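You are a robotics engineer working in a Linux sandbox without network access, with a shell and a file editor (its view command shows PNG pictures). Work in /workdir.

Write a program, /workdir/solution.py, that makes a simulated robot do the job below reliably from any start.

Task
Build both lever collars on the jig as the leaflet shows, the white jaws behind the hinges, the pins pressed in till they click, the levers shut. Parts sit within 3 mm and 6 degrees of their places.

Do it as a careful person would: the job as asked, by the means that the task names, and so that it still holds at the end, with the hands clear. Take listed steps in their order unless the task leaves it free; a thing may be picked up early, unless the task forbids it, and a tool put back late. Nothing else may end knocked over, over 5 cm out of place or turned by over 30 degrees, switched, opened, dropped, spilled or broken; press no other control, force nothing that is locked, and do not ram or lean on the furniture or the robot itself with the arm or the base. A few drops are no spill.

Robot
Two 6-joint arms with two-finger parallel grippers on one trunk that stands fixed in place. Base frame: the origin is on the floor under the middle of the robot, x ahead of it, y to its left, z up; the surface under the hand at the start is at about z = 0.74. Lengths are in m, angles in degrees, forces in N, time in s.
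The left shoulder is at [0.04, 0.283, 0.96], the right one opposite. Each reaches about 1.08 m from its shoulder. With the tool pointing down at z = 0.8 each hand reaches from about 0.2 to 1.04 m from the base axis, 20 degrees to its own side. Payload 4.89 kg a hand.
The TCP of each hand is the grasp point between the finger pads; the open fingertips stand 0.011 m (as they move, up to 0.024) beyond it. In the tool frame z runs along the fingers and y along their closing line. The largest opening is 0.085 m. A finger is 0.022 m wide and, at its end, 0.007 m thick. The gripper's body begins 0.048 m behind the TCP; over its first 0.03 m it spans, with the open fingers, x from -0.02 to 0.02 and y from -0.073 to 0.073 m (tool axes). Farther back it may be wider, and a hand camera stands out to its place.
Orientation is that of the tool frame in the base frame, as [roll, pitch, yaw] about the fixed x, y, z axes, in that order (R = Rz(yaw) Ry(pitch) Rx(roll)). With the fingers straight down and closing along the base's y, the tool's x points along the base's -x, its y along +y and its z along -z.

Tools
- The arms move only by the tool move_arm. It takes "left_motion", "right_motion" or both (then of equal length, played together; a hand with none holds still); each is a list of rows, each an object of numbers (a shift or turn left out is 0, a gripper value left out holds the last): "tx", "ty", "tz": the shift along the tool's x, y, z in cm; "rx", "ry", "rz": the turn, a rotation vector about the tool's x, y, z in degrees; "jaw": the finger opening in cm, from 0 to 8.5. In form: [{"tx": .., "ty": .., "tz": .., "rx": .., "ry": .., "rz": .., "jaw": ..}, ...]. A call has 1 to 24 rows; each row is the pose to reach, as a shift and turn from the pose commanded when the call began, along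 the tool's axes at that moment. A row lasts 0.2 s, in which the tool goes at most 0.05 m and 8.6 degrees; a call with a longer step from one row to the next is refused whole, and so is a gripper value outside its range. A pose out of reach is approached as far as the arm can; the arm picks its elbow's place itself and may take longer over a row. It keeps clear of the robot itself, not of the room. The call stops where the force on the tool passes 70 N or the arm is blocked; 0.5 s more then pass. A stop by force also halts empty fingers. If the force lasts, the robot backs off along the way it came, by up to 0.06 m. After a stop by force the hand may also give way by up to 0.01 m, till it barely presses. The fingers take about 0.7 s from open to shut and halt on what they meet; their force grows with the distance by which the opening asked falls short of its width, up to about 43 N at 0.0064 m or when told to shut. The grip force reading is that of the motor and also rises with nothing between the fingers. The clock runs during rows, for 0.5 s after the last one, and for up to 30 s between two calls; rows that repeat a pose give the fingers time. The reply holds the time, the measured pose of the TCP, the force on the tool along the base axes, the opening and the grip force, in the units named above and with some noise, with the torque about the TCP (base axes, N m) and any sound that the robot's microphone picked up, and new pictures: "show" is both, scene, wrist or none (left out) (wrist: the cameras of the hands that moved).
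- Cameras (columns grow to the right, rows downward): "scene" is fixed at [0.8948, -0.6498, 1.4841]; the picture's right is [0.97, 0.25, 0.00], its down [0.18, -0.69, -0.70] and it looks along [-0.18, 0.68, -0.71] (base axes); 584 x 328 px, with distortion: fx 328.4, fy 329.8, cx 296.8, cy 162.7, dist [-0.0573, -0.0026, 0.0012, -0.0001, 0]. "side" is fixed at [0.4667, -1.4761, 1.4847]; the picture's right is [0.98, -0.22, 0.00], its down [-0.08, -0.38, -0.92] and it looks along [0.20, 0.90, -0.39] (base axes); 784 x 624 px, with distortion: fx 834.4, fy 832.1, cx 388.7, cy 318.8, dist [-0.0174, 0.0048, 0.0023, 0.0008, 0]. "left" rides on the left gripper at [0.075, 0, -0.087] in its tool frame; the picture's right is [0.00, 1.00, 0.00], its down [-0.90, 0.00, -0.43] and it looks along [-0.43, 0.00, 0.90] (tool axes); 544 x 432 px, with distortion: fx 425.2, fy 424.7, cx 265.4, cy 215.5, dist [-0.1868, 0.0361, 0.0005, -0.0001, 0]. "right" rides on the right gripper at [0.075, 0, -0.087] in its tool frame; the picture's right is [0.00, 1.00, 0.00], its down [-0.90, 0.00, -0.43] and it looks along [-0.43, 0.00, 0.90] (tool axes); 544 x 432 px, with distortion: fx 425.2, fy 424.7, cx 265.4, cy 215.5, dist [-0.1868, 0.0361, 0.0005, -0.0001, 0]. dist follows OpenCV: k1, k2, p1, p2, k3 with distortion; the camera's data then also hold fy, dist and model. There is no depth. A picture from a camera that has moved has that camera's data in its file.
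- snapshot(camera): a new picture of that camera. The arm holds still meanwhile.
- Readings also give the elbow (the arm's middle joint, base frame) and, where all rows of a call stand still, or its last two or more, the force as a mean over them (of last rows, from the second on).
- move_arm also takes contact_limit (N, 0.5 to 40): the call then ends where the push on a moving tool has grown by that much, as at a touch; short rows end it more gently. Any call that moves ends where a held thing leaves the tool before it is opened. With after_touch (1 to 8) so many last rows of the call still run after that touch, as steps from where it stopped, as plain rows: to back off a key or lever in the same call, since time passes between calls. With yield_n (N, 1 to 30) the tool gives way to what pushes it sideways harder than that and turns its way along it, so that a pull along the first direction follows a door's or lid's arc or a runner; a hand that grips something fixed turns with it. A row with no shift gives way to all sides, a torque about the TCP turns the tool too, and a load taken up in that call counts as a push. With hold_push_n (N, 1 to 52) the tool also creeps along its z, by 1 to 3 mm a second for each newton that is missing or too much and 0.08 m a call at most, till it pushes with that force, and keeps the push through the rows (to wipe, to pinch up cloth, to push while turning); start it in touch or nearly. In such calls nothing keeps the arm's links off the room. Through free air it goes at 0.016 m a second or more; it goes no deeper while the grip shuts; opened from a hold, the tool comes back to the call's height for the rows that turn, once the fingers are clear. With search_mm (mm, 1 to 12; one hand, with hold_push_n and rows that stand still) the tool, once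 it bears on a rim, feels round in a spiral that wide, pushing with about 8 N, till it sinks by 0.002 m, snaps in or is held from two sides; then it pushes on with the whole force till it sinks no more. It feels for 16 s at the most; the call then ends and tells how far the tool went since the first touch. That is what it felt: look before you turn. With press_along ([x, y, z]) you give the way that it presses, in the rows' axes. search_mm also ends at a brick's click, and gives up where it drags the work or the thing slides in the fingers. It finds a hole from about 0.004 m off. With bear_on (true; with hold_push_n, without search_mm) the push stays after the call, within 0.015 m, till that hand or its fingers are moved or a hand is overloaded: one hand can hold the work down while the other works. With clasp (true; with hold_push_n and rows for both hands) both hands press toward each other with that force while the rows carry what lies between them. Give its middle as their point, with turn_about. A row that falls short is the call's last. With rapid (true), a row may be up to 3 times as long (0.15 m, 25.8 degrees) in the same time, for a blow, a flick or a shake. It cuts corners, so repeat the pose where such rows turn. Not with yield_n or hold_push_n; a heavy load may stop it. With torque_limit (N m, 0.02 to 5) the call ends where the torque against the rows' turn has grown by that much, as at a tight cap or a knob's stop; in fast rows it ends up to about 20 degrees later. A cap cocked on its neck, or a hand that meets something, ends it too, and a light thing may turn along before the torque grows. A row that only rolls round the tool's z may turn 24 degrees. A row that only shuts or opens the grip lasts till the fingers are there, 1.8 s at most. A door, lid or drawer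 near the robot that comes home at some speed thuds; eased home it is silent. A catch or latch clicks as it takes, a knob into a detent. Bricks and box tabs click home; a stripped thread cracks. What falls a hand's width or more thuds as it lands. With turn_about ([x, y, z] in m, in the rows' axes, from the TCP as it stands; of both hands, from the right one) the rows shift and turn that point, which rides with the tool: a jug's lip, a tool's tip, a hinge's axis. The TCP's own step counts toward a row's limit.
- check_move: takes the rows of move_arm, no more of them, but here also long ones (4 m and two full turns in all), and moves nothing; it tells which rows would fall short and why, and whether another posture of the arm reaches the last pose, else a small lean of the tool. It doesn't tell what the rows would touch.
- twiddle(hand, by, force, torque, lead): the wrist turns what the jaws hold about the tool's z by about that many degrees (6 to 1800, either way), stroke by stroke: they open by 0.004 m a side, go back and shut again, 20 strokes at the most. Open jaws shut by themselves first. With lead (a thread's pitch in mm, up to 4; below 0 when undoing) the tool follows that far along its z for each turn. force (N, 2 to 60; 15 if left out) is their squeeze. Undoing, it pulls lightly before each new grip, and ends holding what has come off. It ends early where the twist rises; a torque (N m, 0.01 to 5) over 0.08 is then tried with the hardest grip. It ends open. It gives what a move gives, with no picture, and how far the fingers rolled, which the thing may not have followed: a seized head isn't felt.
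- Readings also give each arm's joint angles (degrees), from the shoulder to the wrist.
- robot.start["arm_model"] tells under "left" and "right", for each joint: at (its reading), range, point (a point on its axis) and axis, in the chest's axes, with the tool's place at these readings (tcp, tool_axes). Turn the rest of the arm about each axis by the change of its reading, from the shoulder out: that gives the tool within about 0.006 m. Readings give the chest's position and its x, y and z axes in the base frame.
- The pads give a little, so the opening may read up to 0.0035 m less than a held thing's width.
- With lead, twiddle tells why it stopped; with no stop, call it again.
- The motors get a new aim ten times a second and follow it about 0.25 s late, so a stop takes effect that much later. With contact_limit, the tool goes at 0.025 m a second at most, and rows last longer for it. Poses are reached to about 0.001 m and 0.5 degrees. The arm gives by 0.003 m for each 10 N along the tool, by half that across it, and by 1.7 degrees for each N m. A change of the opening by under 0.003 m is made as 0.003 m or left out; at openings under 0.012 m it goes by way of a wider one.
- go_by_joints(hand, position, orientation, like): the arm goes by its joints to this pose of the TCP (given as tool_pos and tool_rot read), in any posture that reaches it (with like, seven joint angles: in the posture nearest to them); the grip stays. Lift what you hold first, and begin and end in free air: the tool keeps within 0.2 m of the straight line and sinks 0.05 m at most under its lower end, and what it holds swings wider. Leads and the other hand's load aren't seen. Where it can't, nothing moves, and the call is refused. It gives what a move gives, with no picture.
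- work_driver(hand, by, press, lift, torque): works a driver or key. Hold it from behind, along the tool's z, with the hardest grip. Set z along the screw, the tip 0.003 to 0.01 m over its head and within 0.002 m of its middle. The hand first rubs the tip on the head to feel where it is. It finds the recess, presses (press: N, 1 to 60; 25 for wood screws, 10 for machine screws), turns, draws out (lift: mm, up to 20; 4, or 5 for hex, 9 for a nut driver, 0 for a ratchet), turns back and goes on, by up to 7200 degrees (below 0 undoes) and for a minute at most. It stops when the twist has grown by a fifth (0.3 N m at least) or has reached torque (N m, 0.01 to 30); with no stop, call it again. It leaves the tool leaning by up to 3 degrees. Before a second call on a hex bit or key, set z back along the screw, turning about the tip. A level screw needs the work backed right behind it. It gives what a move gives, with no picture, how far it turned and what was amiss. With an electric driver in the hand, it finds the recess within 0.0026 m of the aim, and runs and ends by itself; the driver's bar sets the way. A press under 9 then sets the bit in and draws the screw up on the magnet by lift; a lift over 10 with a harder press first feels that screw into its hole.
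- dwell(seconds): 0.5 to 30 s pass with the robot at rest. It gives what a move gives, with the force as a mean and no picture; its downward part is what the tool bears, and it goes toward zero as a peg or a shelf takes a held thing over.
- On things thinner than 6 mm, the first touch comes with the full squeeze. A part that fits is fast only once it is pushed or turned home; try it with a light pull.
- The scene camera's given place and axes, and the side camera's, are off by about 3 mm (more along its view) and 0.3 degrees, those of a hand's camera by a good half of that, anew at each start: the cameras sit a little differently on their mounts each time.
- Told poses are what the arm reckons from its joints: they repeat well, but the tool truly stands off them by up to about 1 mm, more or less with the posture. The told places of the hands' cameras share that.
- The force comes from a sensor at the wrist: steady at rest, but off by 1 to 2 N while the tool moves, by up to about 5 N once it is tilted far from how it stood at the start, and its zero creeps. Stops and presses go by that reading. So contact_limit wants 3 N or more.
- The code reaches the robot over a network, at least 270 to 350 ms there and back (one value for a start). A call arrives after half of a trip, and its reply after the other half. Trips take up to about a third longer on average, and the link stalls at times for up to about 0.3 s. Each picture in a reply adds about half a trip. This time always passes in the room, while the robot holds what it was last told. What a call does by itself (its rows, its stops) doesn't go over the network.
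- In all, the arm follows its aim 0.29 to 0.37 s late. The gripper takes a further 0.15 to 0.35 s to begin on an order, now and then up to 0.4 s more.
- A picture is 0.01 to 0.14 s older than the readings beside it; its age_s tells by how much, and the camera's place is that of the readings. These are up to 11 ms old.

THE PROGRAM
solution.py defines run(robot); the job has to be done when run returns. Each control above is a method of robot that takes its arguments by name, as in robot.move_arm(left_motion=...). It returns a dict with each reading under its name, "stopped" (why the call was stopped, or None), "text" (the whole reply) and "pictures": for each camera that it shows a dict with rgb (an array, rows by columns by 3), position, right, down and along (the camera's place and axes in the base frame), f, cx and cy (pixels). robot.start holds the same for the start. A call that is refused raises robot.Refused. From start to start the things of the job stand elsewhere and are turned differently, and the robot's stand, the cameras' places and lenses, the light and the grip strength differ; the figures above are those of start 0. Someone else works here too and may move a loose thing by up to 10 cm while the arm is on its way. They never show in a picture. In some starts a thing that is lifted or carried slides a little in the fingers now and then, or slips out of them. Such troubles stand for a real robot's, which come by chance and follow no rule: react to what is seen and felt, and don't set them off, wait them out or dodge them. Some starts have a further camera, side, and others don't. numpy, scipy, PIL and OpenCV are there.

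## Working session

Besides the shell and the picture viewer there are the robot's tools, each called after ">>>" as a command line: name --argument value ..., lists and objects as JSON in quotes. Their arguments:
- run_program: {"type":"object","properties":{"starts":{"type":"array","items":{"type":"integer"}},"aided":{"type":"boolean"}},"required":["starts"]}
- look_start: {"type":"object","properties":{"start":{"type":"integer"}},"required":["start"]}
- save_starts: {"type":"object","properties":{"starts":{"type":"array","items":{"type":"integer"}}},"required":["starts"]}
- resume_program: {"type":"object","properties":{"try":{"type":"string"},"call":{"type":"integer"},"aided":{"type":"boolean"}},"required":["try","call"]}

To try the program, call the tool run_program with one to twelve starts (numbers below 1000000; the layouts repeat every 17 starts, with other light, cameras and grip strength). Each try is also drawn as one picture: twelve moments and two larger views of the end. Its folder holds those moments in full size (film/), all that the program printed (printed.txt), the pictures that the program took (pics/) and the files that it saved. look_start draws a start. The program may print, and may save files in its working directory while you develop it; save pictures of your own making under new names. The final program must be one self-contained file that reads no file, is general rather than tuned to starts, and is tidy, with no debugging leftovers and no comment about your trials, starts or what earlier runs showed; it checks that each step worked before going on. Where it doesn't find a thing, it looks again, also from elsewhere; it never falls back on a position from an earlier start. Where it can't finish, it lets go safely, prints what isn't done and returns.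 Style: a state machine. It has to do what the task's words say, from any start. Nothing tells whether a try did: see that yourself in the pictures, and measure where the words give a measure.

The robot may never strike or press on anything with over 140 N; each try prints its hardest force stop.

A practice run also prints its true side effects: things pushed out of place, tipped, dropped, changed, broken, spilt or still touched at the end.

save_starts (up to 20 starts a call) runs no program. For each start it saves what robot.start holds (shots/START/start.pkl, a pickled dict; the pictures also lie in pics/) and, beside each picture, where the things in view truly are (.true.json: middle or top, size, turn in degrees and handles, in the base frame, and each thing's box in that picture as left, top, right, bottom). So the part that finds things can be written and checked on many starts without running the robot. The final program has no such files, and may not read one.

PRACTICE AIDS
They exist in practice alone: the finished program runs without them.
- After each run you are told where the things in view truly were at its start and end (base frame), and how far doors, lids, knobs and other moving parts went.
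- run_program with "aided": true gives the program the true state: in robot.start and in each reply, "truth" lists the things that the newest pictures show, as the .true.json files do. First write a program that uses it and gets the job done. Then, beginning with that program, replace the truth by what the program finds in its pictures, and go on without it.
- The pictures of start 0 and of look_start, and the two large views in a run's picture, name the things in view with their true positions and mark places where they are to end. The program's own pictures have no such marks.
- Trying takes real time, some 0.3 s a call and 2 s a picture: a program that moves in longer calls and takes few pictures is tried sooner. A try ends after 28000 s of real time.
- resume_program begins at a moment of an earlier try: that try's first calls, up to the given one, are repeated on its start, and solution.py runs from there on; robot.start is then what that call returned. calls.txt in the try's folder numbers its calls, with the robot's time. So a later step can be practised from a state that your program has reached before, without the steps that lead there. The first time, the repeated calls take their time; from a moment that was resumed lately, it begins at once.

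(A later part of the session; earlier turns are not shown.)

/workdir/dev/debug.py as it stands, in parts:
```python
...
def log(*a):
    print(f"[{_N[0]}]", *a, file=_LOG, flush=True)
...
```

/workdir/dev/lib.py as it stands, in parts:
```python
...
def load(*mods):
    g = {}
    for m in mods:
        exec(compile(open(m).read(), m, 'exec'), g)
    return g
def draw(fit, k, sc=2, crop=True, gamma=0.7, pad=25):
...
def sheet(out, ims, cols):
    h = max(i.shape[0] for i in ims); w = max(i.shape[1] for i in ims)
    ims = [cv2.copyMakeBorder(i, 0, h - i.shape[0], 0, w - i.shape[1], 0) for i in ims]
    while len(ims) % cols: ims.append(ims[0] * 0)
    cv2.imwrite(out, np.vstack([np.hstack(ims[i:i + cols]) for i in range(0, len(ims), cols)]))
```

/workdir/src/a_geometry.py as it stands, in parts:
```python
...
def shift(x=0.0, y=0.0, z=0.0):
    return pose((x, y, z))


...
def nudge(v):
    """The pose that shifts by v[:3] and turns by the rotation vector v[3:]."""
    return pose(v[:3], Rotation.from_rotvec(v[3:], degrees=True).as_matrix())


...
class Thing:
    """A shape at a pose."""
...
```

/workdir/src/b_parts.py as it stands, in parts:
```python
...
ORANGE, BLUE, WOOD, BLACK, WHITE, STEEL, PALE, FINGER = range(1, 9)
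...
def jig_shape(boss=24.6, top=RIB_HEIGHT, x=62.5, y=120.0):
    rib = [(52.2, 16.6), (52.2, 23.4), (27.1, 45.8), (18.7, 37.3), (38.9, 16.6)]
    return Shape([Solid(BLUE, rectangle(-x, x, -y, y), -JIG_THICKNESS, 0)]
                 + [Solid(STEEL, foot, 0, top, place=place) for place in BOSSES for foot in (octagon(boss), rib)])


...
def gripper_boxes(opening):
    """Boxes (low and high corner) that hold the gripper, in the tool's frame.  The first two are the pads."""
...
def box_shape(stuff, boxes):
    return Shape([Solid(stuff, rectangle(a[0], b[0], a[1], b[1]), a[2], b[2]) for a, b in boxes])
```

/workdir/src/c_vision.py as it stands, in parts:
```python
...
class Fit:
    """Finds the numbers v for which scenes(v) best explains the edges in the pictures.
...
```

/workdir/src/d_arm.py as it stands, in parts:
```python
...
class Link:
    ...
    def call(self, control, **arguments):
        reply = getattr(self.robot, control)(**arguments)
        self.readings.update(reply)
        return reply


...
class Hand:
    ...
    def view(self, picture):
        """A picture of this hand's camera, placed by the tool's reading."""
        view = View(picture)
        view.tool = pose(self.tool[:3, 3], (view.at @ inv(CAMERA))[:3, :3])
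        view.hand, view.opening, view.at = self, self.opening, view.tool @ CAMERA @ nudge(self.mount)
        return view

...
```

```bash
cd /workdir && cat src/c_vision.py src/d_arm.py
```

```text
# ----------------------------------------------------------------------------
# Vision: the known shapes are fitted to the edges in the pictures.
# ----------------------------------------------------------------------------

class View:
    """One picture with its camera."""

    def __init__(self, picture):
        axes = np.array([picture["right"], picture["down"], picture["along"]], float).T
        self.at = pose(1000 * np.array(picture["position"], float), Rotation.from_matrix(axes).as_matrix())
        self.focal = np.array([picture["f"], picture.get("fy", picture["f"])], float)
        self.centre = np.array([picture["cx"], picture["cy"]], float)
        self.dist = np.array(picture.get("dist", np.zeros(5)), float)
        self.rgb = np.asarray(picture["rgb"], np.float32)
        self.size = np.array(self.rgb.shape[1::-1])
        self.hand = self.tool = self.opening = None
        self.hiding = []
        self._tints = {}

    def _bend(self, p):
        k1, k2, p1, p2, k3 = self.dist
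        x, y = p[..., 0], p[..., 1]
        r2 = np.minimum(x * x + y * y, 1.5)
        grow = 1 + r2 * (k1 + r2 * (k2 + r2 * k3))
        return np.stack([x * grow + 2 * p1 * x * y + p2 * (r2 + 2 * x * x),
                         y * grow + 2 * p2 * x * y + p1 * (r2 + 2 * y * y)], -1)

    def project(self, points, at=None):
        local = apply(inv(self.at if at is None else at), points)
        return self._bend(local[..., :2] / np.maximum(local[..., 2:], 1.0)) * self.focal + self.centre

    def rays(self, pixels, at=None):
        bent = (np.asarray(pixels, float) - self.centre) / self.focal
        p = bent.copy()
        for _ in range(10):
            p += bent - self._bend(p)
        return unit(np.concatenate([p, np.ones_like(p[..., :1])], -1)) @ (self.at if at is None else at)[:3, :3].T

    def on_level(self, pixels, z):
        """Where the pixels' rays meet the level z."""
        rays = self.rays(pixels)
        return self.at[:3, 3] + rays * ((z - self.at[2, 3]) / np.minimum(rays[..., 2:], -1e-3))

    def inside(self, pixels, margin=2):
        return np.all((pixels >= margin) & (pixels <= self.size - 1 - margin), -1)

    def tint(self, stuff):
        """A picture that is high where the colour is that of the stuff and low on its surroundings."""
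        if stuff not in self._tints:
            self._tints[stuff] = TINTS[stuff](cv2.GaussianBlur(self.rgb, (0, 0), 0.7)).astype(np.float32)
        return self._tints[stuff]


def sample(image, pixels):
    flat = np.asarray(pixels, np.float32).reshape(-1, pixels.shape[-2], 2)
    values = cv2.remap(image, flat[..., 0], flat[..., 1], cv2.INTER_CUBIC, borderMode=cv2.BORDER_REPLICATE)
    return values.reshape(pixels.shape[:-1] + image.shape[2:])


def lightness(rgb):
    return np.log(rgb.mean(-1) + 12)


TINTS = {
    ORANGE: lambda c: 2.0 * (c[..., 0] - np.maximum(c[..., 1], c[..., 2])) / (c[..., 0] + 15),
    BLUE: lambda c: 2.0 * (c[..., 2] - c[..., 0]) / (c[..., 2] + 15),
    WOOD: lambda c: 2.0 * (c[..., 0] - c[..., 2]) / (c[..., 0] + 15),
    BLACK: lambda c: -lightness(c),
}


class Edges:
    """Points on those edges of one thing that a view should show."""

    def __init__(self, view, camera, thing, others, spacing=4.0):
        shape, eye = thing.shape, camera[:3, 3]
        facing = np.einsum("efk,ek->ef", shape.faces, apply(inv(thing.at), eye) - shape.ends.mean(1)) > 0
        shown = np.flatnonzero(np.where(shape.smooth, facing[:, 0] != facing[:, 1], facing.any(1)))
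        tips = view.project(apply(thing.at, shape.ends[shown]), camera)
        share = np.minimum(np.linalg.norm(tips[:, 1] - tips[:, 0], axis=1) / spacing, 80)
        count = np.diff(np.floor(np.r_[0, np.cumsum(share)] + 0.5)).astype(int)
        self.edge = np.repeat(shown, count)
        self.part = (np.arange(count.sum()) - np.repeat(np.cumsum(count) - count, count) + 0.5) / np.repeat(count, count)
        points = self.points(thing)
        pixels = view.project(points, camera)
        along = unit(shape.ends[self.edge, 1] - shape.ends[self.edge, 0]) @ thing.at[:3, :3].T
        along = unit(view.project(points + 0.1 * along, camera) - pixels)
        across = along[:, ::-1] * (1, -1)
        distance = np.linalg.norm(points - eye, axis=1)
        rays = np.r_[unit(points - eye), view.rays(pixels - 0.7 * across, camera), view.rays(pixels + 0.7 * across, camera)]
        depth, stuff, normal, which = (a.reshape((3, len(points)) + a.shape[1:])
                                       for a in cast([thing] + list(others), eye, rays))
        with np.errstate(invalid="ignore"):
            step = ~(np.abs(depth[1] - depth[2]) < 2.5 + distance / 100)
        crease = (np.sum(normal[1] * normal[2], 1) < 0.9) | (stuff[1] != stuff[2])
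        flip = np.where(which[1] == which[2], depth[2] < depth[1], which[2] == 0)
        across[flip] *= -1
        own, beyond = np.where(flip, stuff[2], stuff[1]), np.where(flip, stuff[1], stuff[2])
        outline = (which[1] == 0) != (which[2] == 0)
        veiled = ((which[1:] > 0) & (depth[1:] < distance - 1)).any(0)
        keep = (view.inside(pixels, 4) & ((points - eye) @ camera[:3, 2] > 20) & (depth[0] > distance - 0.15) & ~veiled
                & (which[1:] == 0).any(0) & (step | crease | outline | shape.drawn[self.edge])
                & ~((own == beyond) & np.isin(own, FEATURELESS) & ~shape.drawn[self.edge]))
        self.edge, self.part, self.pixels, self.across = self.edge[keep], self.part[keep], pixels[keep], across[keep]
        self.own, self.beyond, self.outline = own[keep], beyond[keep], outline[keep]

    def points(self, thing):
        a, b = thing.shape.ends[self.edge, 0], thing.shape.ends[self.edge, 1]
        return apply(thing.at, a + (b - a) * self.part[:, None])

    def measure(self, view, reach):
        """Looks across each point for the edge in the picture: sets `found` (pixels) and `trust` (0 to 1)."""
        self.found, self.trust = self.pixels.copy(), np.zeros(len(self.pixels))
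        if not len(self.pixels):
            return
        steps = np.arange(-reach - 1.5, reach + 1.6, 0.5)
        lines = self.pixels[:, None] + steps[:, None] * self.across[:, None]
        along = self.across[:, None, ::-1] * (1, -1)
        colour = sum(sample(view.rgb, lines + k * along) for k in (-1.2, 0, 1.2)) / 3
        slope = ndimage.gaussian_filter1d(colour, 1.3, axis=1, order=1, mode="nearest") * 2
        strength = np.sqrt(np.mean(slope ** 2, -1))
        merit = strength / (colour.mean(-1) + 30) * 8
        for stuff in TINTS:
            for sign, here, there in ((-1, self.own, self.beyond), (1, self.beyond, self.own)):
                rows = (here == stuff) & (there != stuff)
                if rows.any():
                    tint = sum(sample(view.tint(stuff), lines[rows] + k * along[rows]) for k in (-1.2, 1.2)) / 2
                    change = sign * ndimage.gaussian_filter1d(tint, 2.0, axis=1, order=1, mode="nearest") * 2
                    merit[rows] *= np.clip(change / 0.05, 0.02, 1.0)
        peak = np.zeros_like(strength, bool)
        peak[:, 3:-3] = (strength[:, 3:-3] >= strength[:, 2:-4]) & (strength[:, 3:-3] > strength[:, 4:-2])
        score = peak * np.tanh(merit / 1.5) * np.exp(-0.5 * (steps / (0.8 * reach)) ** 2)
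        rows, best = np.arange(len(score)), np.clip(score.argmax(1), 1, len(steps) - 2)
        before, top, after = (strength[rows, best + k] for k in (-1, 0, 1))
        offset = steps[best] + 0.25 * np.clip((before - after) / np.minimum(before - 2 * top + after, -1e-6), -1, 1)
        self.found = self.pixels + offset[:, None] * self.across
        self.trust = peak[rows, best] * np.clip((merit[rows, best] - 0.08) / 0.35, 0, 1) * np.clip(top / 2.5 - 0.3, 0, 1)


class Fit:
    """Finds the numbers v for which scenes(v) best explains the edges in the pictures.

    scenes(v) lists (view, camera pose, things to fit, other things that may hide them).
    `spread` is how far each number is expected to lie from 0.
    """

    def __init__(self, scenes, spread, reaches=(6, 4, 2.5, 2), start=None, spacing=4.0):
        spread = np.asarray(spread, float)
        self.v = np.zeros(len(spread)) if start is None else np.array(start, float)
        self.scenes, self.doubt = scenes, spread
        for reach in reaches:
            self.edges = []
            for k, (view, camera, things, others) in enumerate(scenes(self.v)):
                for n, thing in enumerate(things):
                    edges = Edges(view, camera, thing, things[:n] + things[n + 1:] + list(others), spacing)
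                    edges.measure(view, reach)
                    self.edges.append((k, n, edges))
            self.trust = np.concatenate([e.trust for _, _, e in self.edges])
            self.outline = np.concatenate([e.outline for _, _, e in self.edges])
            self.misses = self._misses(self.v)
            slopes = np.array([(self._misses(self.v + d) - self.misses) / 0.01 for d in 0.01 * np.eye(len(spread))]).T
            move = np.zeros(len(spread))
            for width in np.geomspace(reach, max(0.2 * reach, 0.5), 8):
                left = self.misses + slopes @ move
                weight = self.trust / (1 + (left / width) ** 2) ** 2 / 0.6 ** 2
                self.information = slopes.T @ (slopes * weight[:, None]) + np.diag(spread ** -2.0)
                move -= np.linalg.solve(self.information, slopes.T @ (weight * left) + (self.v + move) / spread ** 2)
            self.v = self.v + move
            self.misses = self._misses(self.v)
        self.doubt = np.sqrt(np.diag(np.linalg.inv(self.information)))
        self.agree = self.trust * np.exp(-0.5 * (self.misses / 0.8) ** 2)
        self.count = len(self.agree)
        self.score = float(self.agree.sum() / max(self.count, 15))

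    def _misses(self, v):
        scenes = self.scenes(v)
        return np.concatenate([np.sum((scenes[k][0].project(e.points(scenes[k][2][n]), scenes[k][1]) - e.found) * e.across, 1)
                               for k, n, e in self.edges])


# ----------------------------------------------------------------------------
# The arms.
# ----------------------------------------------------------------------------

DOWN = np.diag([-1.0, 1.0, -1.0, 1.0])
CAMERA = shift(75, 0, -87) @ turn(Y, -25.5) @ turn(Z, 90)    # a hand camera in its tool's frame


def upright(at, yaw=0.0):
    """The tool pose with the fingers straight down; at yaw 0 the camera is on the robot's side."""
    return pose(at) @ turn(Z, yaw) @ DOWN


def lean_and_yaw(T):
    """A tool's orientation as a lean (rotation vector) that follows a yaw of the upright tool."""
    lean = unit(np.cross(-Z, T[:3, 2])) * angle_between(-Z, T[:3, 2])
    return lean, heading((nudge(np.r_[0, 0, 0, -lean]) @ T @ DOWN)[:3, 0])


class Trouble(Exception):
    """A step did not go as planned."""


class Link:
    """The line to the robot; keeps the latest readings."""

    def __init__(self, robot):
        self.robot, self.readings = robot, dict(robot.start)

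    def call(self, control, **arguments):
        reply = getattr(self.robot, control)(**arguments)
        self.readings.update(reply)
        return reply


class Posture:
    """How an arm stands with its tool at a pose."""

    def __init__(self, hand, T):
        along = T[:3, 2]
        wrist = T[:3, 3] - 242 * along
        reach = wrist - hand.shoulder
        azimuth = np.arctan2(reach[1], reach[0]) - np.arcsin(hand.offset / max(np.hypot(*reach[:2]), 200))
        across = np.array([-np.sin(azimuth), np.cos(azimuth), 0])
        link = unit(cross(along, across))
        knuckle = wrist - 100 * link
        self.stretch = np.linalg.norm(knuckle - hand.offset * across - hand.shoulder)
        self.roll = np.degrees(np.arctan2(-T[:3, 1] @ link, -T[:3, 0] @ link))
        self.bend = np.degrees(np.arccos(min(abs(along @ across), 1)))
        self.joints = np.array([wrist, knuckle, knuckle - hand.offset * across])

    @property
    def strain(self):
        """0 in an easy posture, growing toward the arm's limits and infinite beyond them."""
        if not (330 < self.stretch < 809 and abs(self.roll) < 168 and self.bend > 14):
            return np.inf
        return max(self.stretch - 775, 0) / 15 + max(abs(self.roll) - 140, 0) / 20 + max(35 - self.bend, 0) / 15


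class Hand:
    """One arm with its gripper and camera."""

    def __init__(self, link, name):
        self.link, self.name = link, name
        model = link.readings["arm_model"][name]
        points = 1000 * (np.array(model["point"]) + link.readings["chest position"])
        self.shoulder, self.offset = points[0], (points[-1] - points[0]) @ model["axis"][1]
        self.mount = np.zeros(6)
        self.aim, self.variance = self.tool, 1.0

    def _reading(self, key):
        return np.array(self.link.readings[f"{self.name}_{key}"], float)

    @property
    def tool(self):
        return pose(1000 * self._reading("tool_pos"),
                    Rotation.from_euler("xyz", self._reading("tool_rot"), degrees=True).as_matrix())

    @property
    def force(self):
        return self._reading("ft_force")

    @property
    def opening(self):
        return 1000 * float(self._reading("grip_width"))

    def between(self, A, B, step=40.0, swing=7.5):
        """The poses on the way from A to B; the wrist never passes the end of its range."""
        (lean_a, yaw_a), (lean_b, yaw_b) = lean_and_yaw(A), lean_and_yaw(B)
        spin = wrap(yaw_b - yaw_a)
        spin += 360 * np.round((Posture(self, B).roll - Posture(self, A).roll - spin) / 360)
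        n = int(max(1, np.ceil(np.linalg.norm(B[:3, 3] - A[:3, 3]) / step),
                    np.ceil((abs(spin) + np.linalg.norm(lean_b - lean_a)) / swing)))
        return [nudge(np.r_[A[:3, 3] * (1 - t) + B[:3, 3] * t, lean_a * (1 - t) + lean_b * t])
                @ turn(Z, yaw_a + spin * t) @ DOWN for t in np.arange(1, n + 1) / n]

    def play(self, poses, jaw=None, **options):
        """One call through these poses.  Keeps track of the pose that the arm has been told to hold."""
        rows = [dict(zip(("tx", "ty", "tz", "rx", "ry", "rz"), map(float, difference(self.aim, T) / (10, 10, 10, 1, 1, 1))))
                for T in poses]
        if jaw is not None:
            rows = [dict(row, jaw=float(np.clip(jaw, 0, 85)) / 10) for row in rows]
        reply = self.link.call("move_arm", **{self.name + "_motion": rows}, **options)
        way, off = max(apart(self.aim, T)[0] for T in poses), difference(poses[-1], self.tool)
        if reply["stopped"] or np.abs(off).max() > 1.5:
            self.aim, self.variance = self.tool, 0.3
        elif way > 2:
            self.variance += (0.002 * way) ** 2 + 0.003
            gain = self.variance / (self.variance + 0.07)
            self.aim, self.variance = poses[-1] @ nudge(off * np.repeat((gain, 0.4), 3)), self.variance * (1 - gain)
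        else:
            self.aim = poses[-1]
        return reply

    def move(self, *goals, jaw=None, step=40.0, swing=7.5, **options):
        """Goes through the goals.  Tells whether it got there."""
        path = []
        for start, goal in zip((self.aim,) + goals, goals):
            path += self.between(start, goal, step, swing)
        size = int(np.ceil(len(path) / np.ceil(len(path) / 22)))
        for leg in (path[k:k + size] for k in range(0, len(path), size)):
            if self.play(leg, jaw, **options)["stopped"] or np.any(np.array(apart(self.aim, leg[-1])) > (3, 1)):
                return False
        return True

    def grip(self, width):
        self.play([self.aim], width)
        return self.opening

    def view(self, picture):
        """A picture of this hand's camera, placed by the tool's reading."""
        view = View(picture)
        view.tool = pose(self.tool[:3, 3], (view.at @ inv(CAMERA))[:3, :3])
        view.hand, view.opening, view.at = self, self.opening, view.tool @ CAMERA @ nudge(self.mount)
        return view

    def look(self):
        return self.view(self.play([self.aim], show="wrist")["pictures"][self.name])
```

```bash
cd /workdir && cat dev/debug.py dev/tail.py dev/e7.py dev/lib.py dev/mont.py dev/pk.py; cat runs/012_start21/log.txt; ls runs; ls runs/012_start21 | head -60
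```

```text
# ---- development wrapper (not part of the final program) ----
import pickle as _pickle, json as _json
np.set_printoptions(precision=2, suppress=True, linewidth=200)
_LOG = open("log.txt", "w")
_N = [0]
def log(*a):
    print(f"[{_N[0]}]", *a, file=_LOG, flush=True)
_call0 = Link.call
def _call(self, control, **arguments):
    reply = _call0(self, control, **arguments)
    _N[0] += 1
    R = self.readings
    extra = [l for l in reply["text"].split("\n") if not l.startswith(("left", "right", "chest", "time", "stopped in"))]
    s = ""
    for h in ("left", "right"):
        if h + "_motion" in arguments or (control == "dwell"):
            s += f" {h[0]} p{np.array(R[h + '_tool_pos']) * 1000} r{R[h + '_tool_rot']} F{R[h + '_ft_force']} w{R[h + '_grip_width'] * 1000:.1f} g{R[h + '_gripper_force']}"
    with open("trace.txt", "a") as f:
        print(f"[{_N[0]}] t{R['time']} {control}{s}", {k: v for k, v in arguments.items() if not k.endswith("_motion")} or "", "STOP " + reply["stopped"][:90] if reply["stopped"] else "", extra or "", file=f)
    if reply.get("pictures"):
        _pickle.dump((reply["pictures"], {k: v for k, v in R.items() if k not in ("pictures",)}), open(f"c{_N[0]:03d}.pk", "wb"))
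    return reply
Link.call = _call
def truth(link, name):
    return [t for t in link.readings.get("truth", []) if t["name"] == name]

_run0 = run
def run(robot):
    import traceback, time
    t0 = time.process_time()
    try:
        _run0(robot)
    except Exception:
        log('CRASH', traceback.format_exc()); print('crash logged')
    log('cpu', round(time.process_time() - t0, 1))
def look_pose(target, distance, yaw, tilt=0):
    T = turn(Z, yaw) @ turn(Y, -tilt) @ DOWN
    C = T @ CAMERA
    return pose(target - distance * C[:3, :3] @ unit((0, -.08, 1)) - C[:3, 3]) @ T
def run(robot):
    link = Link(robot); L, R = Hand(link, 'left'), Hand(link, 'right')
    blue = []
    for n in ('left', 'right'):
        v = View(robot.start['pictures'][n])
    js = truth(link, 'collar jig')
    J = np.array(js[0]['centre']) * (1000, 1000, 0) if js else np.array([827., -120, 0])
    J[2] = 760
    def see(h, tag, p, d, yaw):
        for tilt in (0, 10, 20):
            T = look_pose(J + p, d, yaw, tilt)
            if Posture(h, T).strain < 9: break
        else: log('skip', tag); return
        h.move(T); h.look(); log(tag, h.name, yaw, tilt, difference(T, h.tool))
    R.move(upright((520, -420, 1020)))
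    for y, yaws in ((380, (-40, 30)), (220, (30, -45))):
        for yaw in yaws: see(L, 'survey', (30, y, 0), 330, yaw)
    for yaw, d in ((-45, 260), (10, 190), (-90, 190)): see(L, 'jig', (0, 40, 0), d, yaw)
    if J[0] < 800:
        for z in (60, 130):
            for yaw in (-150, -60, 30, 120):
                T = upright(J + (-20, 50, z), yaw)
                if Posture(L, T).strain < 9: L.move(T); L.look(); log('cal', 'left')
        L.move(upright(J + (-45, 100, 45), 0), jaw=0); L.move(upright(J + (-45, 100, 25), 0), step=2, contact_limit=4); L.play([L.aim] * 5, hold_push_n=4); log('touch', 'left', L.tool[2, 3], L.opening)
        L.move(shift(z=100) @ L.aim)
    L.move(upright((520, 420, 1020)))
    for yaw in (-35, 45): see(R, 'survey', (30, -245, 0), 300, yaw)
    for yaw, d in ((45, 260), (-10, 190), (90, 190)): see(R, 'jig', (0, -30, 0), d, yaw)
    if J[0] < 800:
        for z in (60, 130):
            for yaw in (150, 60, -30, -120):
                T = upright(J + (-20, -40, z), yaw)
                if Posture(R, T).strain < 9: R.move(T); R.look(); log('cal', 'right')
        R.move(upright(J + (-45, -105, 45), 0), jaw=0); R.move(upright(J + (-45, -105, 25), 0), step=2, contact_limit=4); R.play([R.aim] * 5, hold_push_n=4); log('touch', 'right', R.tool[2, 3], R.opening)
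        R.move(shift(z=100) @ R.aim)
    for yaw in (-35, 45): see(R, 'pins', (88, -235, 0), 190, yaw)
import pickle, glob, sys, json, time
import cv2, numpy as np
def load(*mods):
    g = {}
    for m in mods:
        exec(compile(open(m).read(), m, 'exec'), g)
    return g
def draw(fit, k, sc=2, crop=True, gamma=0.7, pad=25):
    view = fit.scenes(fit.v)[k][0]
    im = cv2.resize((255 * (view.rgb[..., ::-1] / 255) ** gamma).astype('u1'), None, fx=sc, fy=sc, interpolation=cv2.INTER_CUBIC)
    i = 0; allp = []
    S = fit.scenes(fit.v)
    for kk, n, e in fit.edges:
        a = fit.agree[i:i + len(e.pixels)]; i += len(e.pixels)
        if kk != k or not len(a): continue
        uv = view.project(e.points(S[k][2][n]), S[k][1]); allp.append(uv)
        for p, q, t in zip(uv, a, e.trust):
            c = (0, 255, 0) if q > 0.4 else (0, 0, 255) if t > 0.4 else (255, 128, 0)
            cv2.circle(im, tuple(np.round(((p + .5) * sc - .5) * 16).astype(int)), 14, c, -1, cv2.LINE_AA, 4)
    if crop and allp:
        p = np.concatenate(allp); a = np.maximum(p.min(0) - pad, 0).astype(int) * sc; b = (p.max(0) + pad).astype(int) * sc
        im = im[a[1]:b[1], a[0]:b[0]]
    return im
def sheet(out, ims, cols):
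    h = max(i.shape[0] for i in ims); w = max(i.shape[1] for i in ims)
    ims = [cv2.copyMakeBorder(i, 0, h - i.shape[0], 0, w - i.shape[1], 0) for i in ims]
    while len(ims) % cols: ims.append(ims[0] * 0)
    cv2.imwrite(out, np.vstack([np.hstack(ims[i:i + cols]) for i in range(0, len(ims), cols)]))
import sys,cv2,numpy as np,pickle
# usage: mont.py out cols scale files...   (file may end with :x0,y0,x1,y1)
out,cols,sc=sys.argv[1],int(sys.argv[2]),float(sys.argv[3])
ims=[]
for f in sys.argv[4:]:
    crop=None
    if ':' in f: f,c=f.split(':'); crop=list(map(int,c.split(',')))
    im=pickle.load(open(f,'rb'))[0]['rgb'][...,::-1].copy() if f.endswith('.pkl') else cv2.imread(f)
    im=(255*(im/255.)**float(__import__("os").environ.get("G",1))).astype("uint8")
    if crop: im=im[crop[1]:crop[3],crop[0]:crop[2]]
    im=cv2.resize(im,None,fx=sc,fy=sc,interpolation=cv2.INTER_CUBIC if sc>1 else cv2.INTER_AREA)
    cv2.putText(im,f.split('/')[-1][:-4],(5,18),0,0.55,(0,255,255),1,cv2.LINE_AA)
    ims.append(im)
h=max(i.shape[0] for i in ims);w=max(i.shape[1] for i in ims)
ims=[cv2.copyMakeBorder(i,0,h-i.shape[0],0,w-i.shape[1],0) for i in ims]
while len(ims)%cols: ims.append(ims[0]*0)
cv2.imwrite(out,np.vstack([np.hstack(ims[i:i+cols]) for i in range(0,len(ims),cols)]))
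# pk.py run out cols scale calls...   montage of pictures saved at calls (n or n:crop)
import sys,pickle,cv2,numpy as np,os,glob
sys.path.insert(0,'dev'); from lib import sheet
D=glob.glob(f'runs/{int(sys.argv[1]):03d}_*')[0]; ims=[]
for a in sys.argv[5:]:
    n,*c=a.split(':')
    for cam,p in pickle.load(open(f'{D}/c{int(n):03d}.pk','rb'))[0].items():
        im=(255*(p['rgb'][...,::-1]/255.)**float(os.environ.get('G',.7))).astype('u1')
        if c: x0,y0,x1,y1=map(int,c[0].split(',')); im=im[y0:y1,x0:x1]
        s=float(sys.argv[4]); im=cv2.resize(im,None,fx=s,fy=s,interpolation=cv2.INTER_CUBIC if s>1 else cv2.INTER_AREA)
        cv2.putText(im,f'{n} {cam}',(5,18),0,.55,(0,255,255),1,cv2.LINE_AA); ims.append(im)
sheet(sys.argv[2],ims,int(sys.argv[3]))
[3] survey left -40 0 [ 0.02 -0.08 -0.17  0.2   0.    0.  ]
[5] survey left 30 0 [ 0.28  0.08  0.53 -0.1  -0.1  -0.  ]
[7] survey left 30 0 [-0.02 -0.21  0.13 -0.1  -0.1  -0.  ]
[9] survey left -45 0 [-0.01  0.    0.13  0.2  -0.1   0.  ]
[11] jig left -45 0 [-0.4  -0.21 -0.05  0.1   0.1  -0.  ]
[13] jig left 10 0 [ 0.16  0.39 -0.03  0.1  -0.1   0.  ]
[15] jig left -90 0 [-0.16  0.1  -0.03  0.2  -0.1   0.1 ]
[17] cal left
[19] cal left
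[21] cal left
[23] cal left
[26] cal left
[28] cal left
[30] cal left
[32] cal left
[35] touch left 789.6999999999999 0.0
[39] survey right -35 0 [ 0.42  0.14  0.41  0.1   0.2  -0.1 ]
[41] survey right 45 0 [ 0.17 -0.07 -0.29 -0.1   0.1   0.2 ]
[43] jig right 45 0 [ 0.38  0.    0.05 -0.1   0.1   0.2 ]
[45] jig right -10 0 [-0.3   0.4  -0.23  0.    0.1  -0.1 ]
[47] jig right 90 0 [ 0.34 -0.2   0.07  0.   -0.   -0.2 ]
[49] cal right
[51] cal right
[53] cal right
[55] cal right
[58] cal right
[60] cal right
[62] cal right
[64] cal right
[67] touch right 790.0 0.0
[70] pins right -35 0 [-0.34  0.48  0.17 -0.2  -0.1  -0.2 ]
[72] pins right 45 0 [-0.07 -0.57 -0.33 -0.3  -0.1   0.1 ]
[72] cpu 0.6
002_start2
003_start2
004_start9
005_start9
006_start9
007_start0
007_start5
007_start7
007_start9
008_start0
008_start3
009_start3
011_start7
012_start18
012_start21
012_start27
012_start28
012_start30
012_start31
012_start33
c003.pk
c005.pk
c007.pk
c009.pk
c011.pk
c013.pk
c015.pk
c017.pk
c019.pk
c021.pk
c023.pk
c026.pk
c028.pk
c030.pk
c032.pk
c039.pk
c041.pk
c043.pk
c045.pk
c047.pk
c049.pk
c051.pk
c053.pk
c055.pk
c058.pk
c060.pk
c062.pk
c064.pk
c070.pk
c072.pk
calls.txt
film
film.png
log.txt
pics
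printed.txt
solution.py
trace.txt
```

View /workdir/start0/pics/000_scene.png

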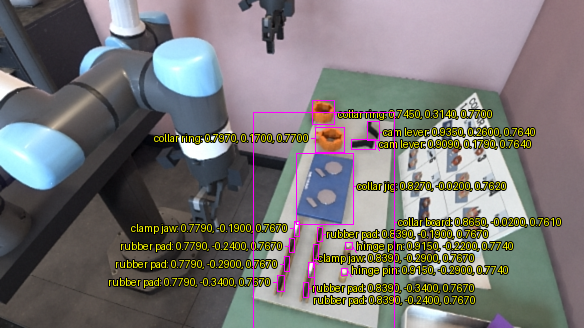

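```bash
cd /workdir && cat > dev/pk.py <<'EOF'
# pk.py out cols scale run:call[:crop]...   montage of pictures saved at calls; run like 012_start21
import sys,pickle,cv2,numpy as np,os,glob
sys.path.insert(0,'dev'); from lib import sheet
ims=[]
for a in sys.argv[4:]:
    r,ns,*c=a.split(':')
    D=glob.glob(f'runs/{r}')[0] if '_' in r else glob.glob(f'runs/{int(r):03d}_*')[0]
    for n in ns.split(','):
      for cam,p in pickle.load(open(f'{D}/c{int(n):03d}.pk','rb'))[0].items():
        im=(255*(p['rgb'][...,::-1]/255.)**float(os.environ.get('G',.7))).astype('u1')
        if c: x0,y0,x1,y1=map(int,c[0].split(',')); im=im[y0:y1,x0:x1]
        s=float(sys.argv[3]); im=cv2.resize(im,None,fx=s,fy=s,interpolation=cv2.INTER_CUBIC if s>1 else cv2.INTER_AREA)
        cv2.putText(im,f'{D[5:]} {n} {cam[0]}',(5,14),0,.45,(0,255,255),1,cv2.LINE_AA); ims.append(im)
sheet(sys.argv[1],ims,int(sys.argv[2]))
EOF
python dev/pk.py v/a.png 3 0.85 012_start27:3,5,7,9,39,41 012_start33:3,9,41
```

```text
(no output)
```

View /workdir/v/a.png

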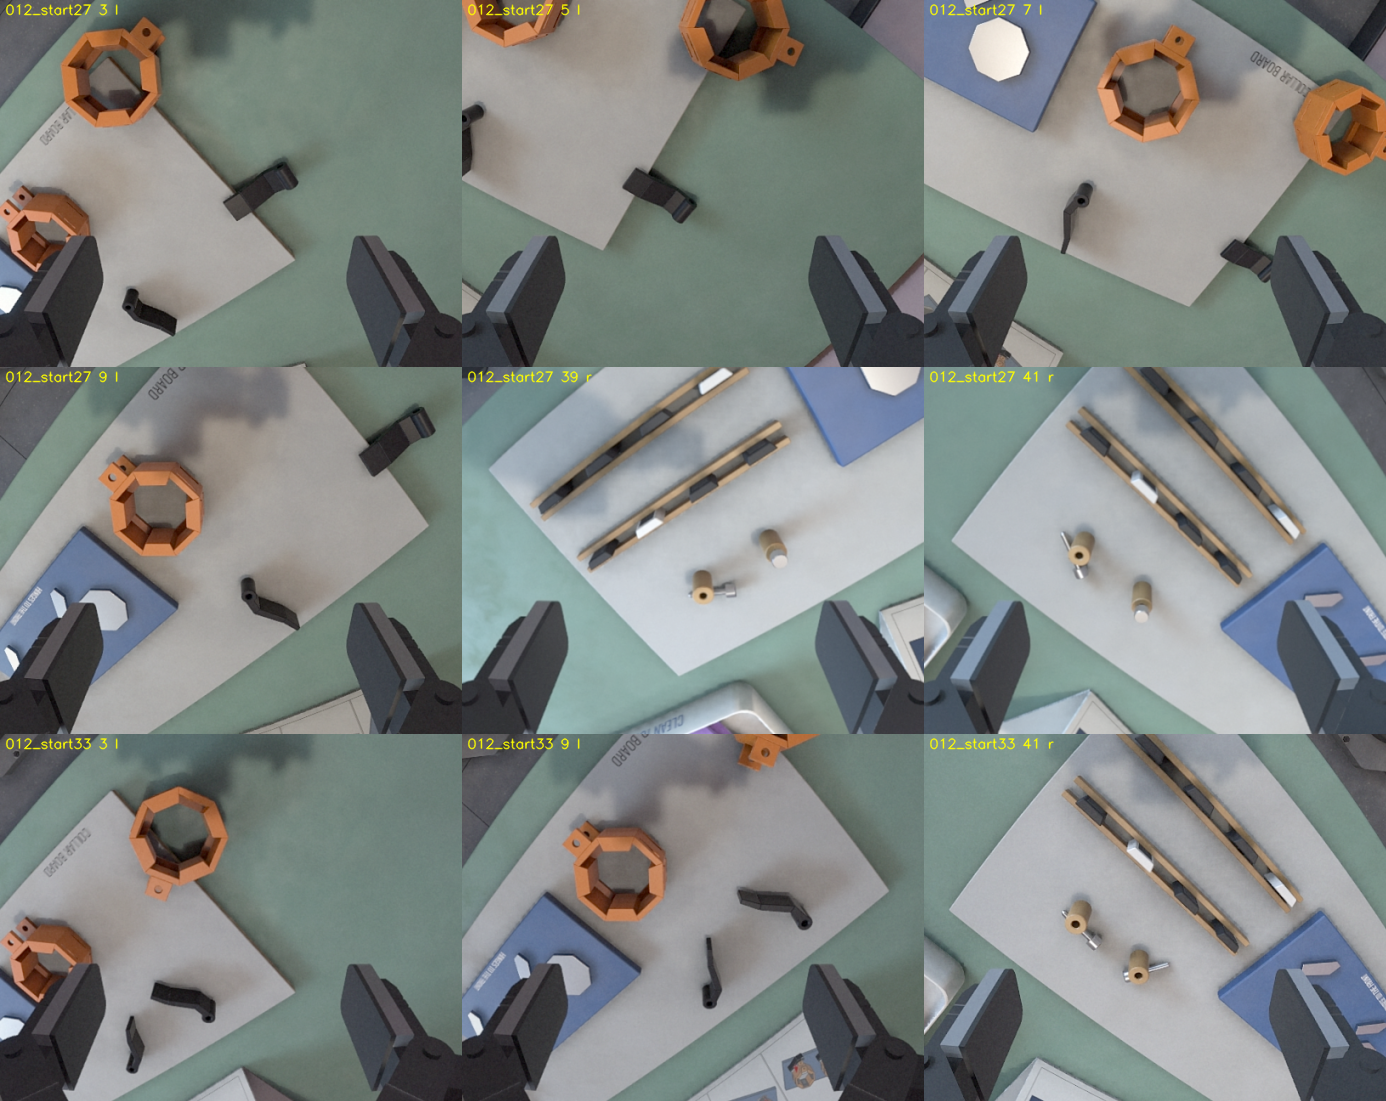

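```bash
cd /workdir && cat >> dev/lib.py <<'EOF'
SRC = sorted(glob.glob('src/[a-z]_*.py'))
def tags(run):
    out = []
    for l in open(f'{run}/log.txt'):
        w = l.split()
        if len(w) > 2 and w[0].startswith('['):
            out.append((int(w[0][1:-1]), w[1], w[2], w[3:]))
    return out
def getview(g, run, n, name=None, mount=None):
    pics, R = pickle.load(open(f'{run}/c{n:03d}.pk', 'rb'))
    name = name or list(pics)[0]
    class Rb: start = R
    h = g['Hand'](g['Link'](Rb), name)
    if mount is not None: h.mount = mount
    v = h.view(pics[name]); v.truth = R.get('truth', []); v.n = n
    return v
RUNS = ['runs/011_start7'] + sorted(glob.glob('runs/012_*'))
EOF
cat > dev/cal3.py <<'EOF'
import sys; sys.path.insert(0,'dev')
from lib import *
g = load(*SRC[:4]); globals().update(g)
np.set_printoptions(precision=2, suppress=True, linewidth=200)
JIG = jig_shape()
def fingers(v): return Thing(box_shape(FINGER, gripper_boxes(v.opening)[:2]), v.tool)
def hider(v): return Thing(box_shape(FINGER, gripper_boxes(v.opening)[:6]), v.tool)
def behind(v): return Thing(box_shape(FINGER, gripper_boxes(v.opening)[2:6]), v.tool)
ims = []
for run in RUNS:
    for hand in ('left', 'right'):
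        T = tags(run)
        jv = [getview(g, run, n) for n, t, h, _ in T if t == 'jig' and h == hand]
        cv = [getview(g, run, n) for n, t, h, _ in T if t == 'cal' and h == hand]
        tj = [t for v in jv for t in v.truth if t['name'] == 'collar jig'][0]
        J0 = shift(*(np.array(tj['centre'][:2]) * 1000), 766)
        touch = [w for n, t, h, w in T if t == 'touch' and h == hand]
        def sc(views):
            H = [hider(v) for v in views]
            def scenes(x):
                J = J0 @ nudge(np.r_[x[6:9], 0, 0, x[9]])
                return [(v, v.at @ nudge(x[:6]), [Thing(JIG, J)], [h]) for v, h in zip(views, H)]
            return scenes
        sp = [1.8, 1.8, 1.8, .2, .2, .2, 3, 3, 1, 1]
        print(run, hand, J0[:2, 3], touch)
        if cv:
            f = Fit(sc(jv + cv), sp, reaches=(8, 5, 3, 2)); print('  all ', f.v, round(f.score, 2))
        f = Fit(sc(jv), sp, reaches=(8, 5, 3, 2)); print('  jig3', f.v, round(f.score, 2))
        F = [(v, fingers(v), behind(v)) for v in jv]
        f = Fit(lambda x: [(v, v.at @ nudge(x), [a], [b]) for v, a, b in F], sp[:6], reaches=(10, 6, 3, 2)); print('  fing', f.v, round(f.score, 2), f.doubt, jv[0].opening)
        if hand == 'left': ims.append(draw(f, 0, 2)[-330:])
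sheet('v/a.png', ims[:3], 1)
EOF
python dev/cal3.py
```

```text
runs/011_start7 left [777. -20.] [['789.6', '0.0']]
  all  [ 0.44  0.99 -0.03 -0.14  0.08  0.37 -0.32 -0.17 -0.3  -0.24] 0.68
  jig3 [-0.29  0.97 -0.13 -0.13  0.27  0.02 -0.11 -0.48 -0.25  0.12] 0.75
  fing [-0.25  1.14  1.47  0.36  0.16 -0.43] 0.55 [0.21 0.2  0.08 0.12 0.09 0.05] 85.3
runs/011_start7 right [777. -20.] [['789.9000000000001', '0.0']]
  all  [-0.86  1.29 -0.69  0.07  0.27 -0.45 -0.14 -0.25  0.06  0.37] 0.66
  jig3 [ 0.06  1.02 -0.44  0.07  0.05 -0.07 -0.11 -0.13 -0.27 -0.07] 0.77
  fing [-0.68  0.52  1.58  0.12  0.2  -0.02] 0.64 [0.12 0.16 0.06 0.09 0.06 0.04] 85.3
runs/012_start18 left [777. -20.] [['789.3', '0.0']]
  all  [-0.95  1.23  0.8  -0.21 -0.1   0.33 -1.39 -0.91 -0.19 -0.42] 0.68
  jig3 [-2.07  1.11  0.39 -0.22  0.19 -0.19 -1.14 -1.21 -0.12  0.15] 0.75
  fing [-0.94  1.32  1.77 -0.06 -0.14 -0.06] 0.56 [0.14 0.17 0.06 0.1  0.07 0.03] 85.3
runs/012_start18 right [777. -20.] [['790.0', '0.0']]
  all  [ 0.25 -1.61 -1.61 -0.42  0.52 -0.73 -0.39 -0.04  0.05  0.74] 0.65
  jig3 [ 1.11 -1.92 -1.43 -0.43  0.29 -0.28 -0.42 -0.01 -0.04  0.23] 0.74
  fing [ 1.43 -0.82 -1.11 -0.05  0.06 -0.06] 0.58 [0.16 0.2  0.08 0.11 0.07 0.05] 85.3
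runs/012_start21 left [727. -70.] [['789.6999999999999', '0.0']]
  all  [ 0.33  1.09 -3.13 -0.1   0.03  0.38 -0.41 -0.6  -0.42 -0.36] 0.69
  jig3 [-0.31  0.6  -2.99 -0.12  0.18 -0.02 -0.44 -0.76 -0.87  0.05] 0.76
  fing [ 0.34  0.43 -0.81  0.01  0.03 -0.  ] 0.55 [0.14 0.18 0.06 0.1  0.07 0.04] 85.3
runs/012_start21 right [727. -70.] [['790.0', '0.0']]
  all  [ 1.21 -1.17 -1.75 -0.15  0.28 -0.22 -0.36 -0.16 -0.    0.26] 0.65
  jig3 [ 1.92 -1.48 -1.48 -0.2   0.17 -0.16 -0.56  0.   -0.21  0.16] 0.74
  fing [ 1.35 -0.98 -1.25 -0.04  0.17 -0.08] 0.6 [0.15 0.19 0.08 0.11 0.07 0.05] 85.3
runs/012_start27 left [777. -20.] [['789.2', '0.0']]
  all  [ 0.81  0.47 -0.35 -0.17 -0.2   0.5  -1.37 -1.01  0.01 -0.53] 0.68
  jig3 [ 0.5   0.32 -0.35 -0.16 -0.08 -0.1  -1.02 -1.14 -0.15  0.08] 0.76
  fing [ 0.65  0.79  0.98  0.01 -0.12 -0.01] 0.54 [0.14 0.18 0.06 0.1  0.07 0.04] 85.1
runs/012_start27 right [777. -20.] [['789.9000000000001', '0.0']]
  all  [-1.74  1.11  1.76 -0.41  0.14 -0.36 -0.42  0.09  0.53  0.41] 0.64
  jig3 [-0.87  0.59  1.97 -0.48 -0.06 -0.1  -0.58  0.08  0.46  0.11] 0.73
  fing [-0.81  0.46  4.27 -0.19 -0.04  0.53] 0.57 [0.16 0.17 0.07 0.1  0.07 0.05] 85.1
runs/012_start28 left [727. -20.] [['789.5', '0.0']]
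  all  [-2.14  0.67 -5.29 -0.2   0.07 -0.2   0.13 -0.08 -1.13  0.25] 0.7
  jig3 [-2.54  0.39 -4.91 -0.24  0.07  0.02 -0.18 -0.46 -1.41 -0.01] 0.74
  fing [ 0.48  0.46 -1.15 -0.1  -0.32  1.03] 0.47 [0.16 0.2  0.08 0.11 0.07 0.05] 85.3
runs/012_start28 right [727. -20.] [['790.6', '0.0']]
  all  [-0.02  0.22 -1.38 -0.04  0.29  0.    0.4   0.13 -0.38  0.36] 0.66
  jig3 [ 1.03 -0.16 -1.39 -0.07  0.07  0.06  0.1   0.13 -0.38  0.26] 0.76
  fing [ 0.4   0.15 -0.26  0.18 -0.04 -0.14] 0.61 [0.18 0.2  0.08 0.11 0.08 0.06] 85.3
runs/012_start30 left [777. -20.] [['789.4', '0.0']]
  all  [ 1.12  2.22 -1.99 -0.08 -0.15  0.26 -0.08  0.01 -0.27 -0.36] 0.67
  jig3 [ 0.7   2.21 -1.74  0.01 -0.09  0.26 -0.35 -0.03 -0.77 -0.39] 0.75
  fing [-0.23  1.76  0.17  0.17  0.21 -0.77] 0.49 [0.21 0.21 0.08 0.12 0.09 0.06] 85.2
runs/012_start30 right [777. -20.] [['790.0', '0.0']]
  all  [-0.64 -0.62 -1.94 -0.13 -0.04 -0.01  0.03 -0.26 -0.25  0.05] 0.68
  jig3 [ 0.15 -1.12 -1.81 -0.2  -0.16 -0.   -0.33 -0.11 -0.27  0.01] 0.76
  fing [-0.38 -0.61 -0.28  0.25  0.1   0.46] 0.62 [0.16 0.19 0.07 0.11 0.07 0.05] 85.2
runs/012_start31 left [ 827. -120.] []
  jig3 [-0.71 -1.29 -0.32 -0.01 -0.03 -0.23 -0.12 -0.35  0.02  0.15] 0.69
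  fing [-0.22 -0.27  1.24 -0.    0.06 -0.13] 0.52 [0.15 0.19 0.07 0.11 0.07 0.04] 85.1
runs/012_start31 right [ 827. -120.] []
  jig3 [-0.88 -0.35  0.84 -0.16 -0.04 -0.37 -0.37  0.17  0.31  0.24] 0.75
  fing [-1.16  0.19  1.61 -0.04 -0.01 -0.11] 0.6 [0.14 0.17 0.06 0.1  0.07 0.04] 85.1
runs/012_start33 left [677. -20.] [['790.3', '0.0']]
  all  [ 1.17  0.98 -3.69 -0.24 -0.02  0.35  0.01  0.43 -0.77 -0.48] 0.7
  jig3 [ 0.68  1.07 -3.39 -0.16  0.1   0.04  0.17  0.33 -1.26 -0.18] 0.76
  fing [ 0.66  1.04 -1.86 -0.07  0.09 -0.19] 0.54 [0.14 0.19 0.06 0.1  0.07 0.04] 85.1
runs/012_start33 right [677. -20.] [['789.8', '0.0']]
  all  [ 0.78  1.48  1.36  0.06  0.24 -0.48 -0.4  -0.01  0.48  0.44] 0.67
  jig3 [ 1.31  1.33  1.76  0.1   0.1  -0.28 -0.48 -0.12  0.24  0.22] 0.76
  fing [-1.02 -0.78 -1.89  0.02  0.15  0.38] 0.44 [0.18 0.21 0.08 0.11 0.08 0.07] 85.1
```

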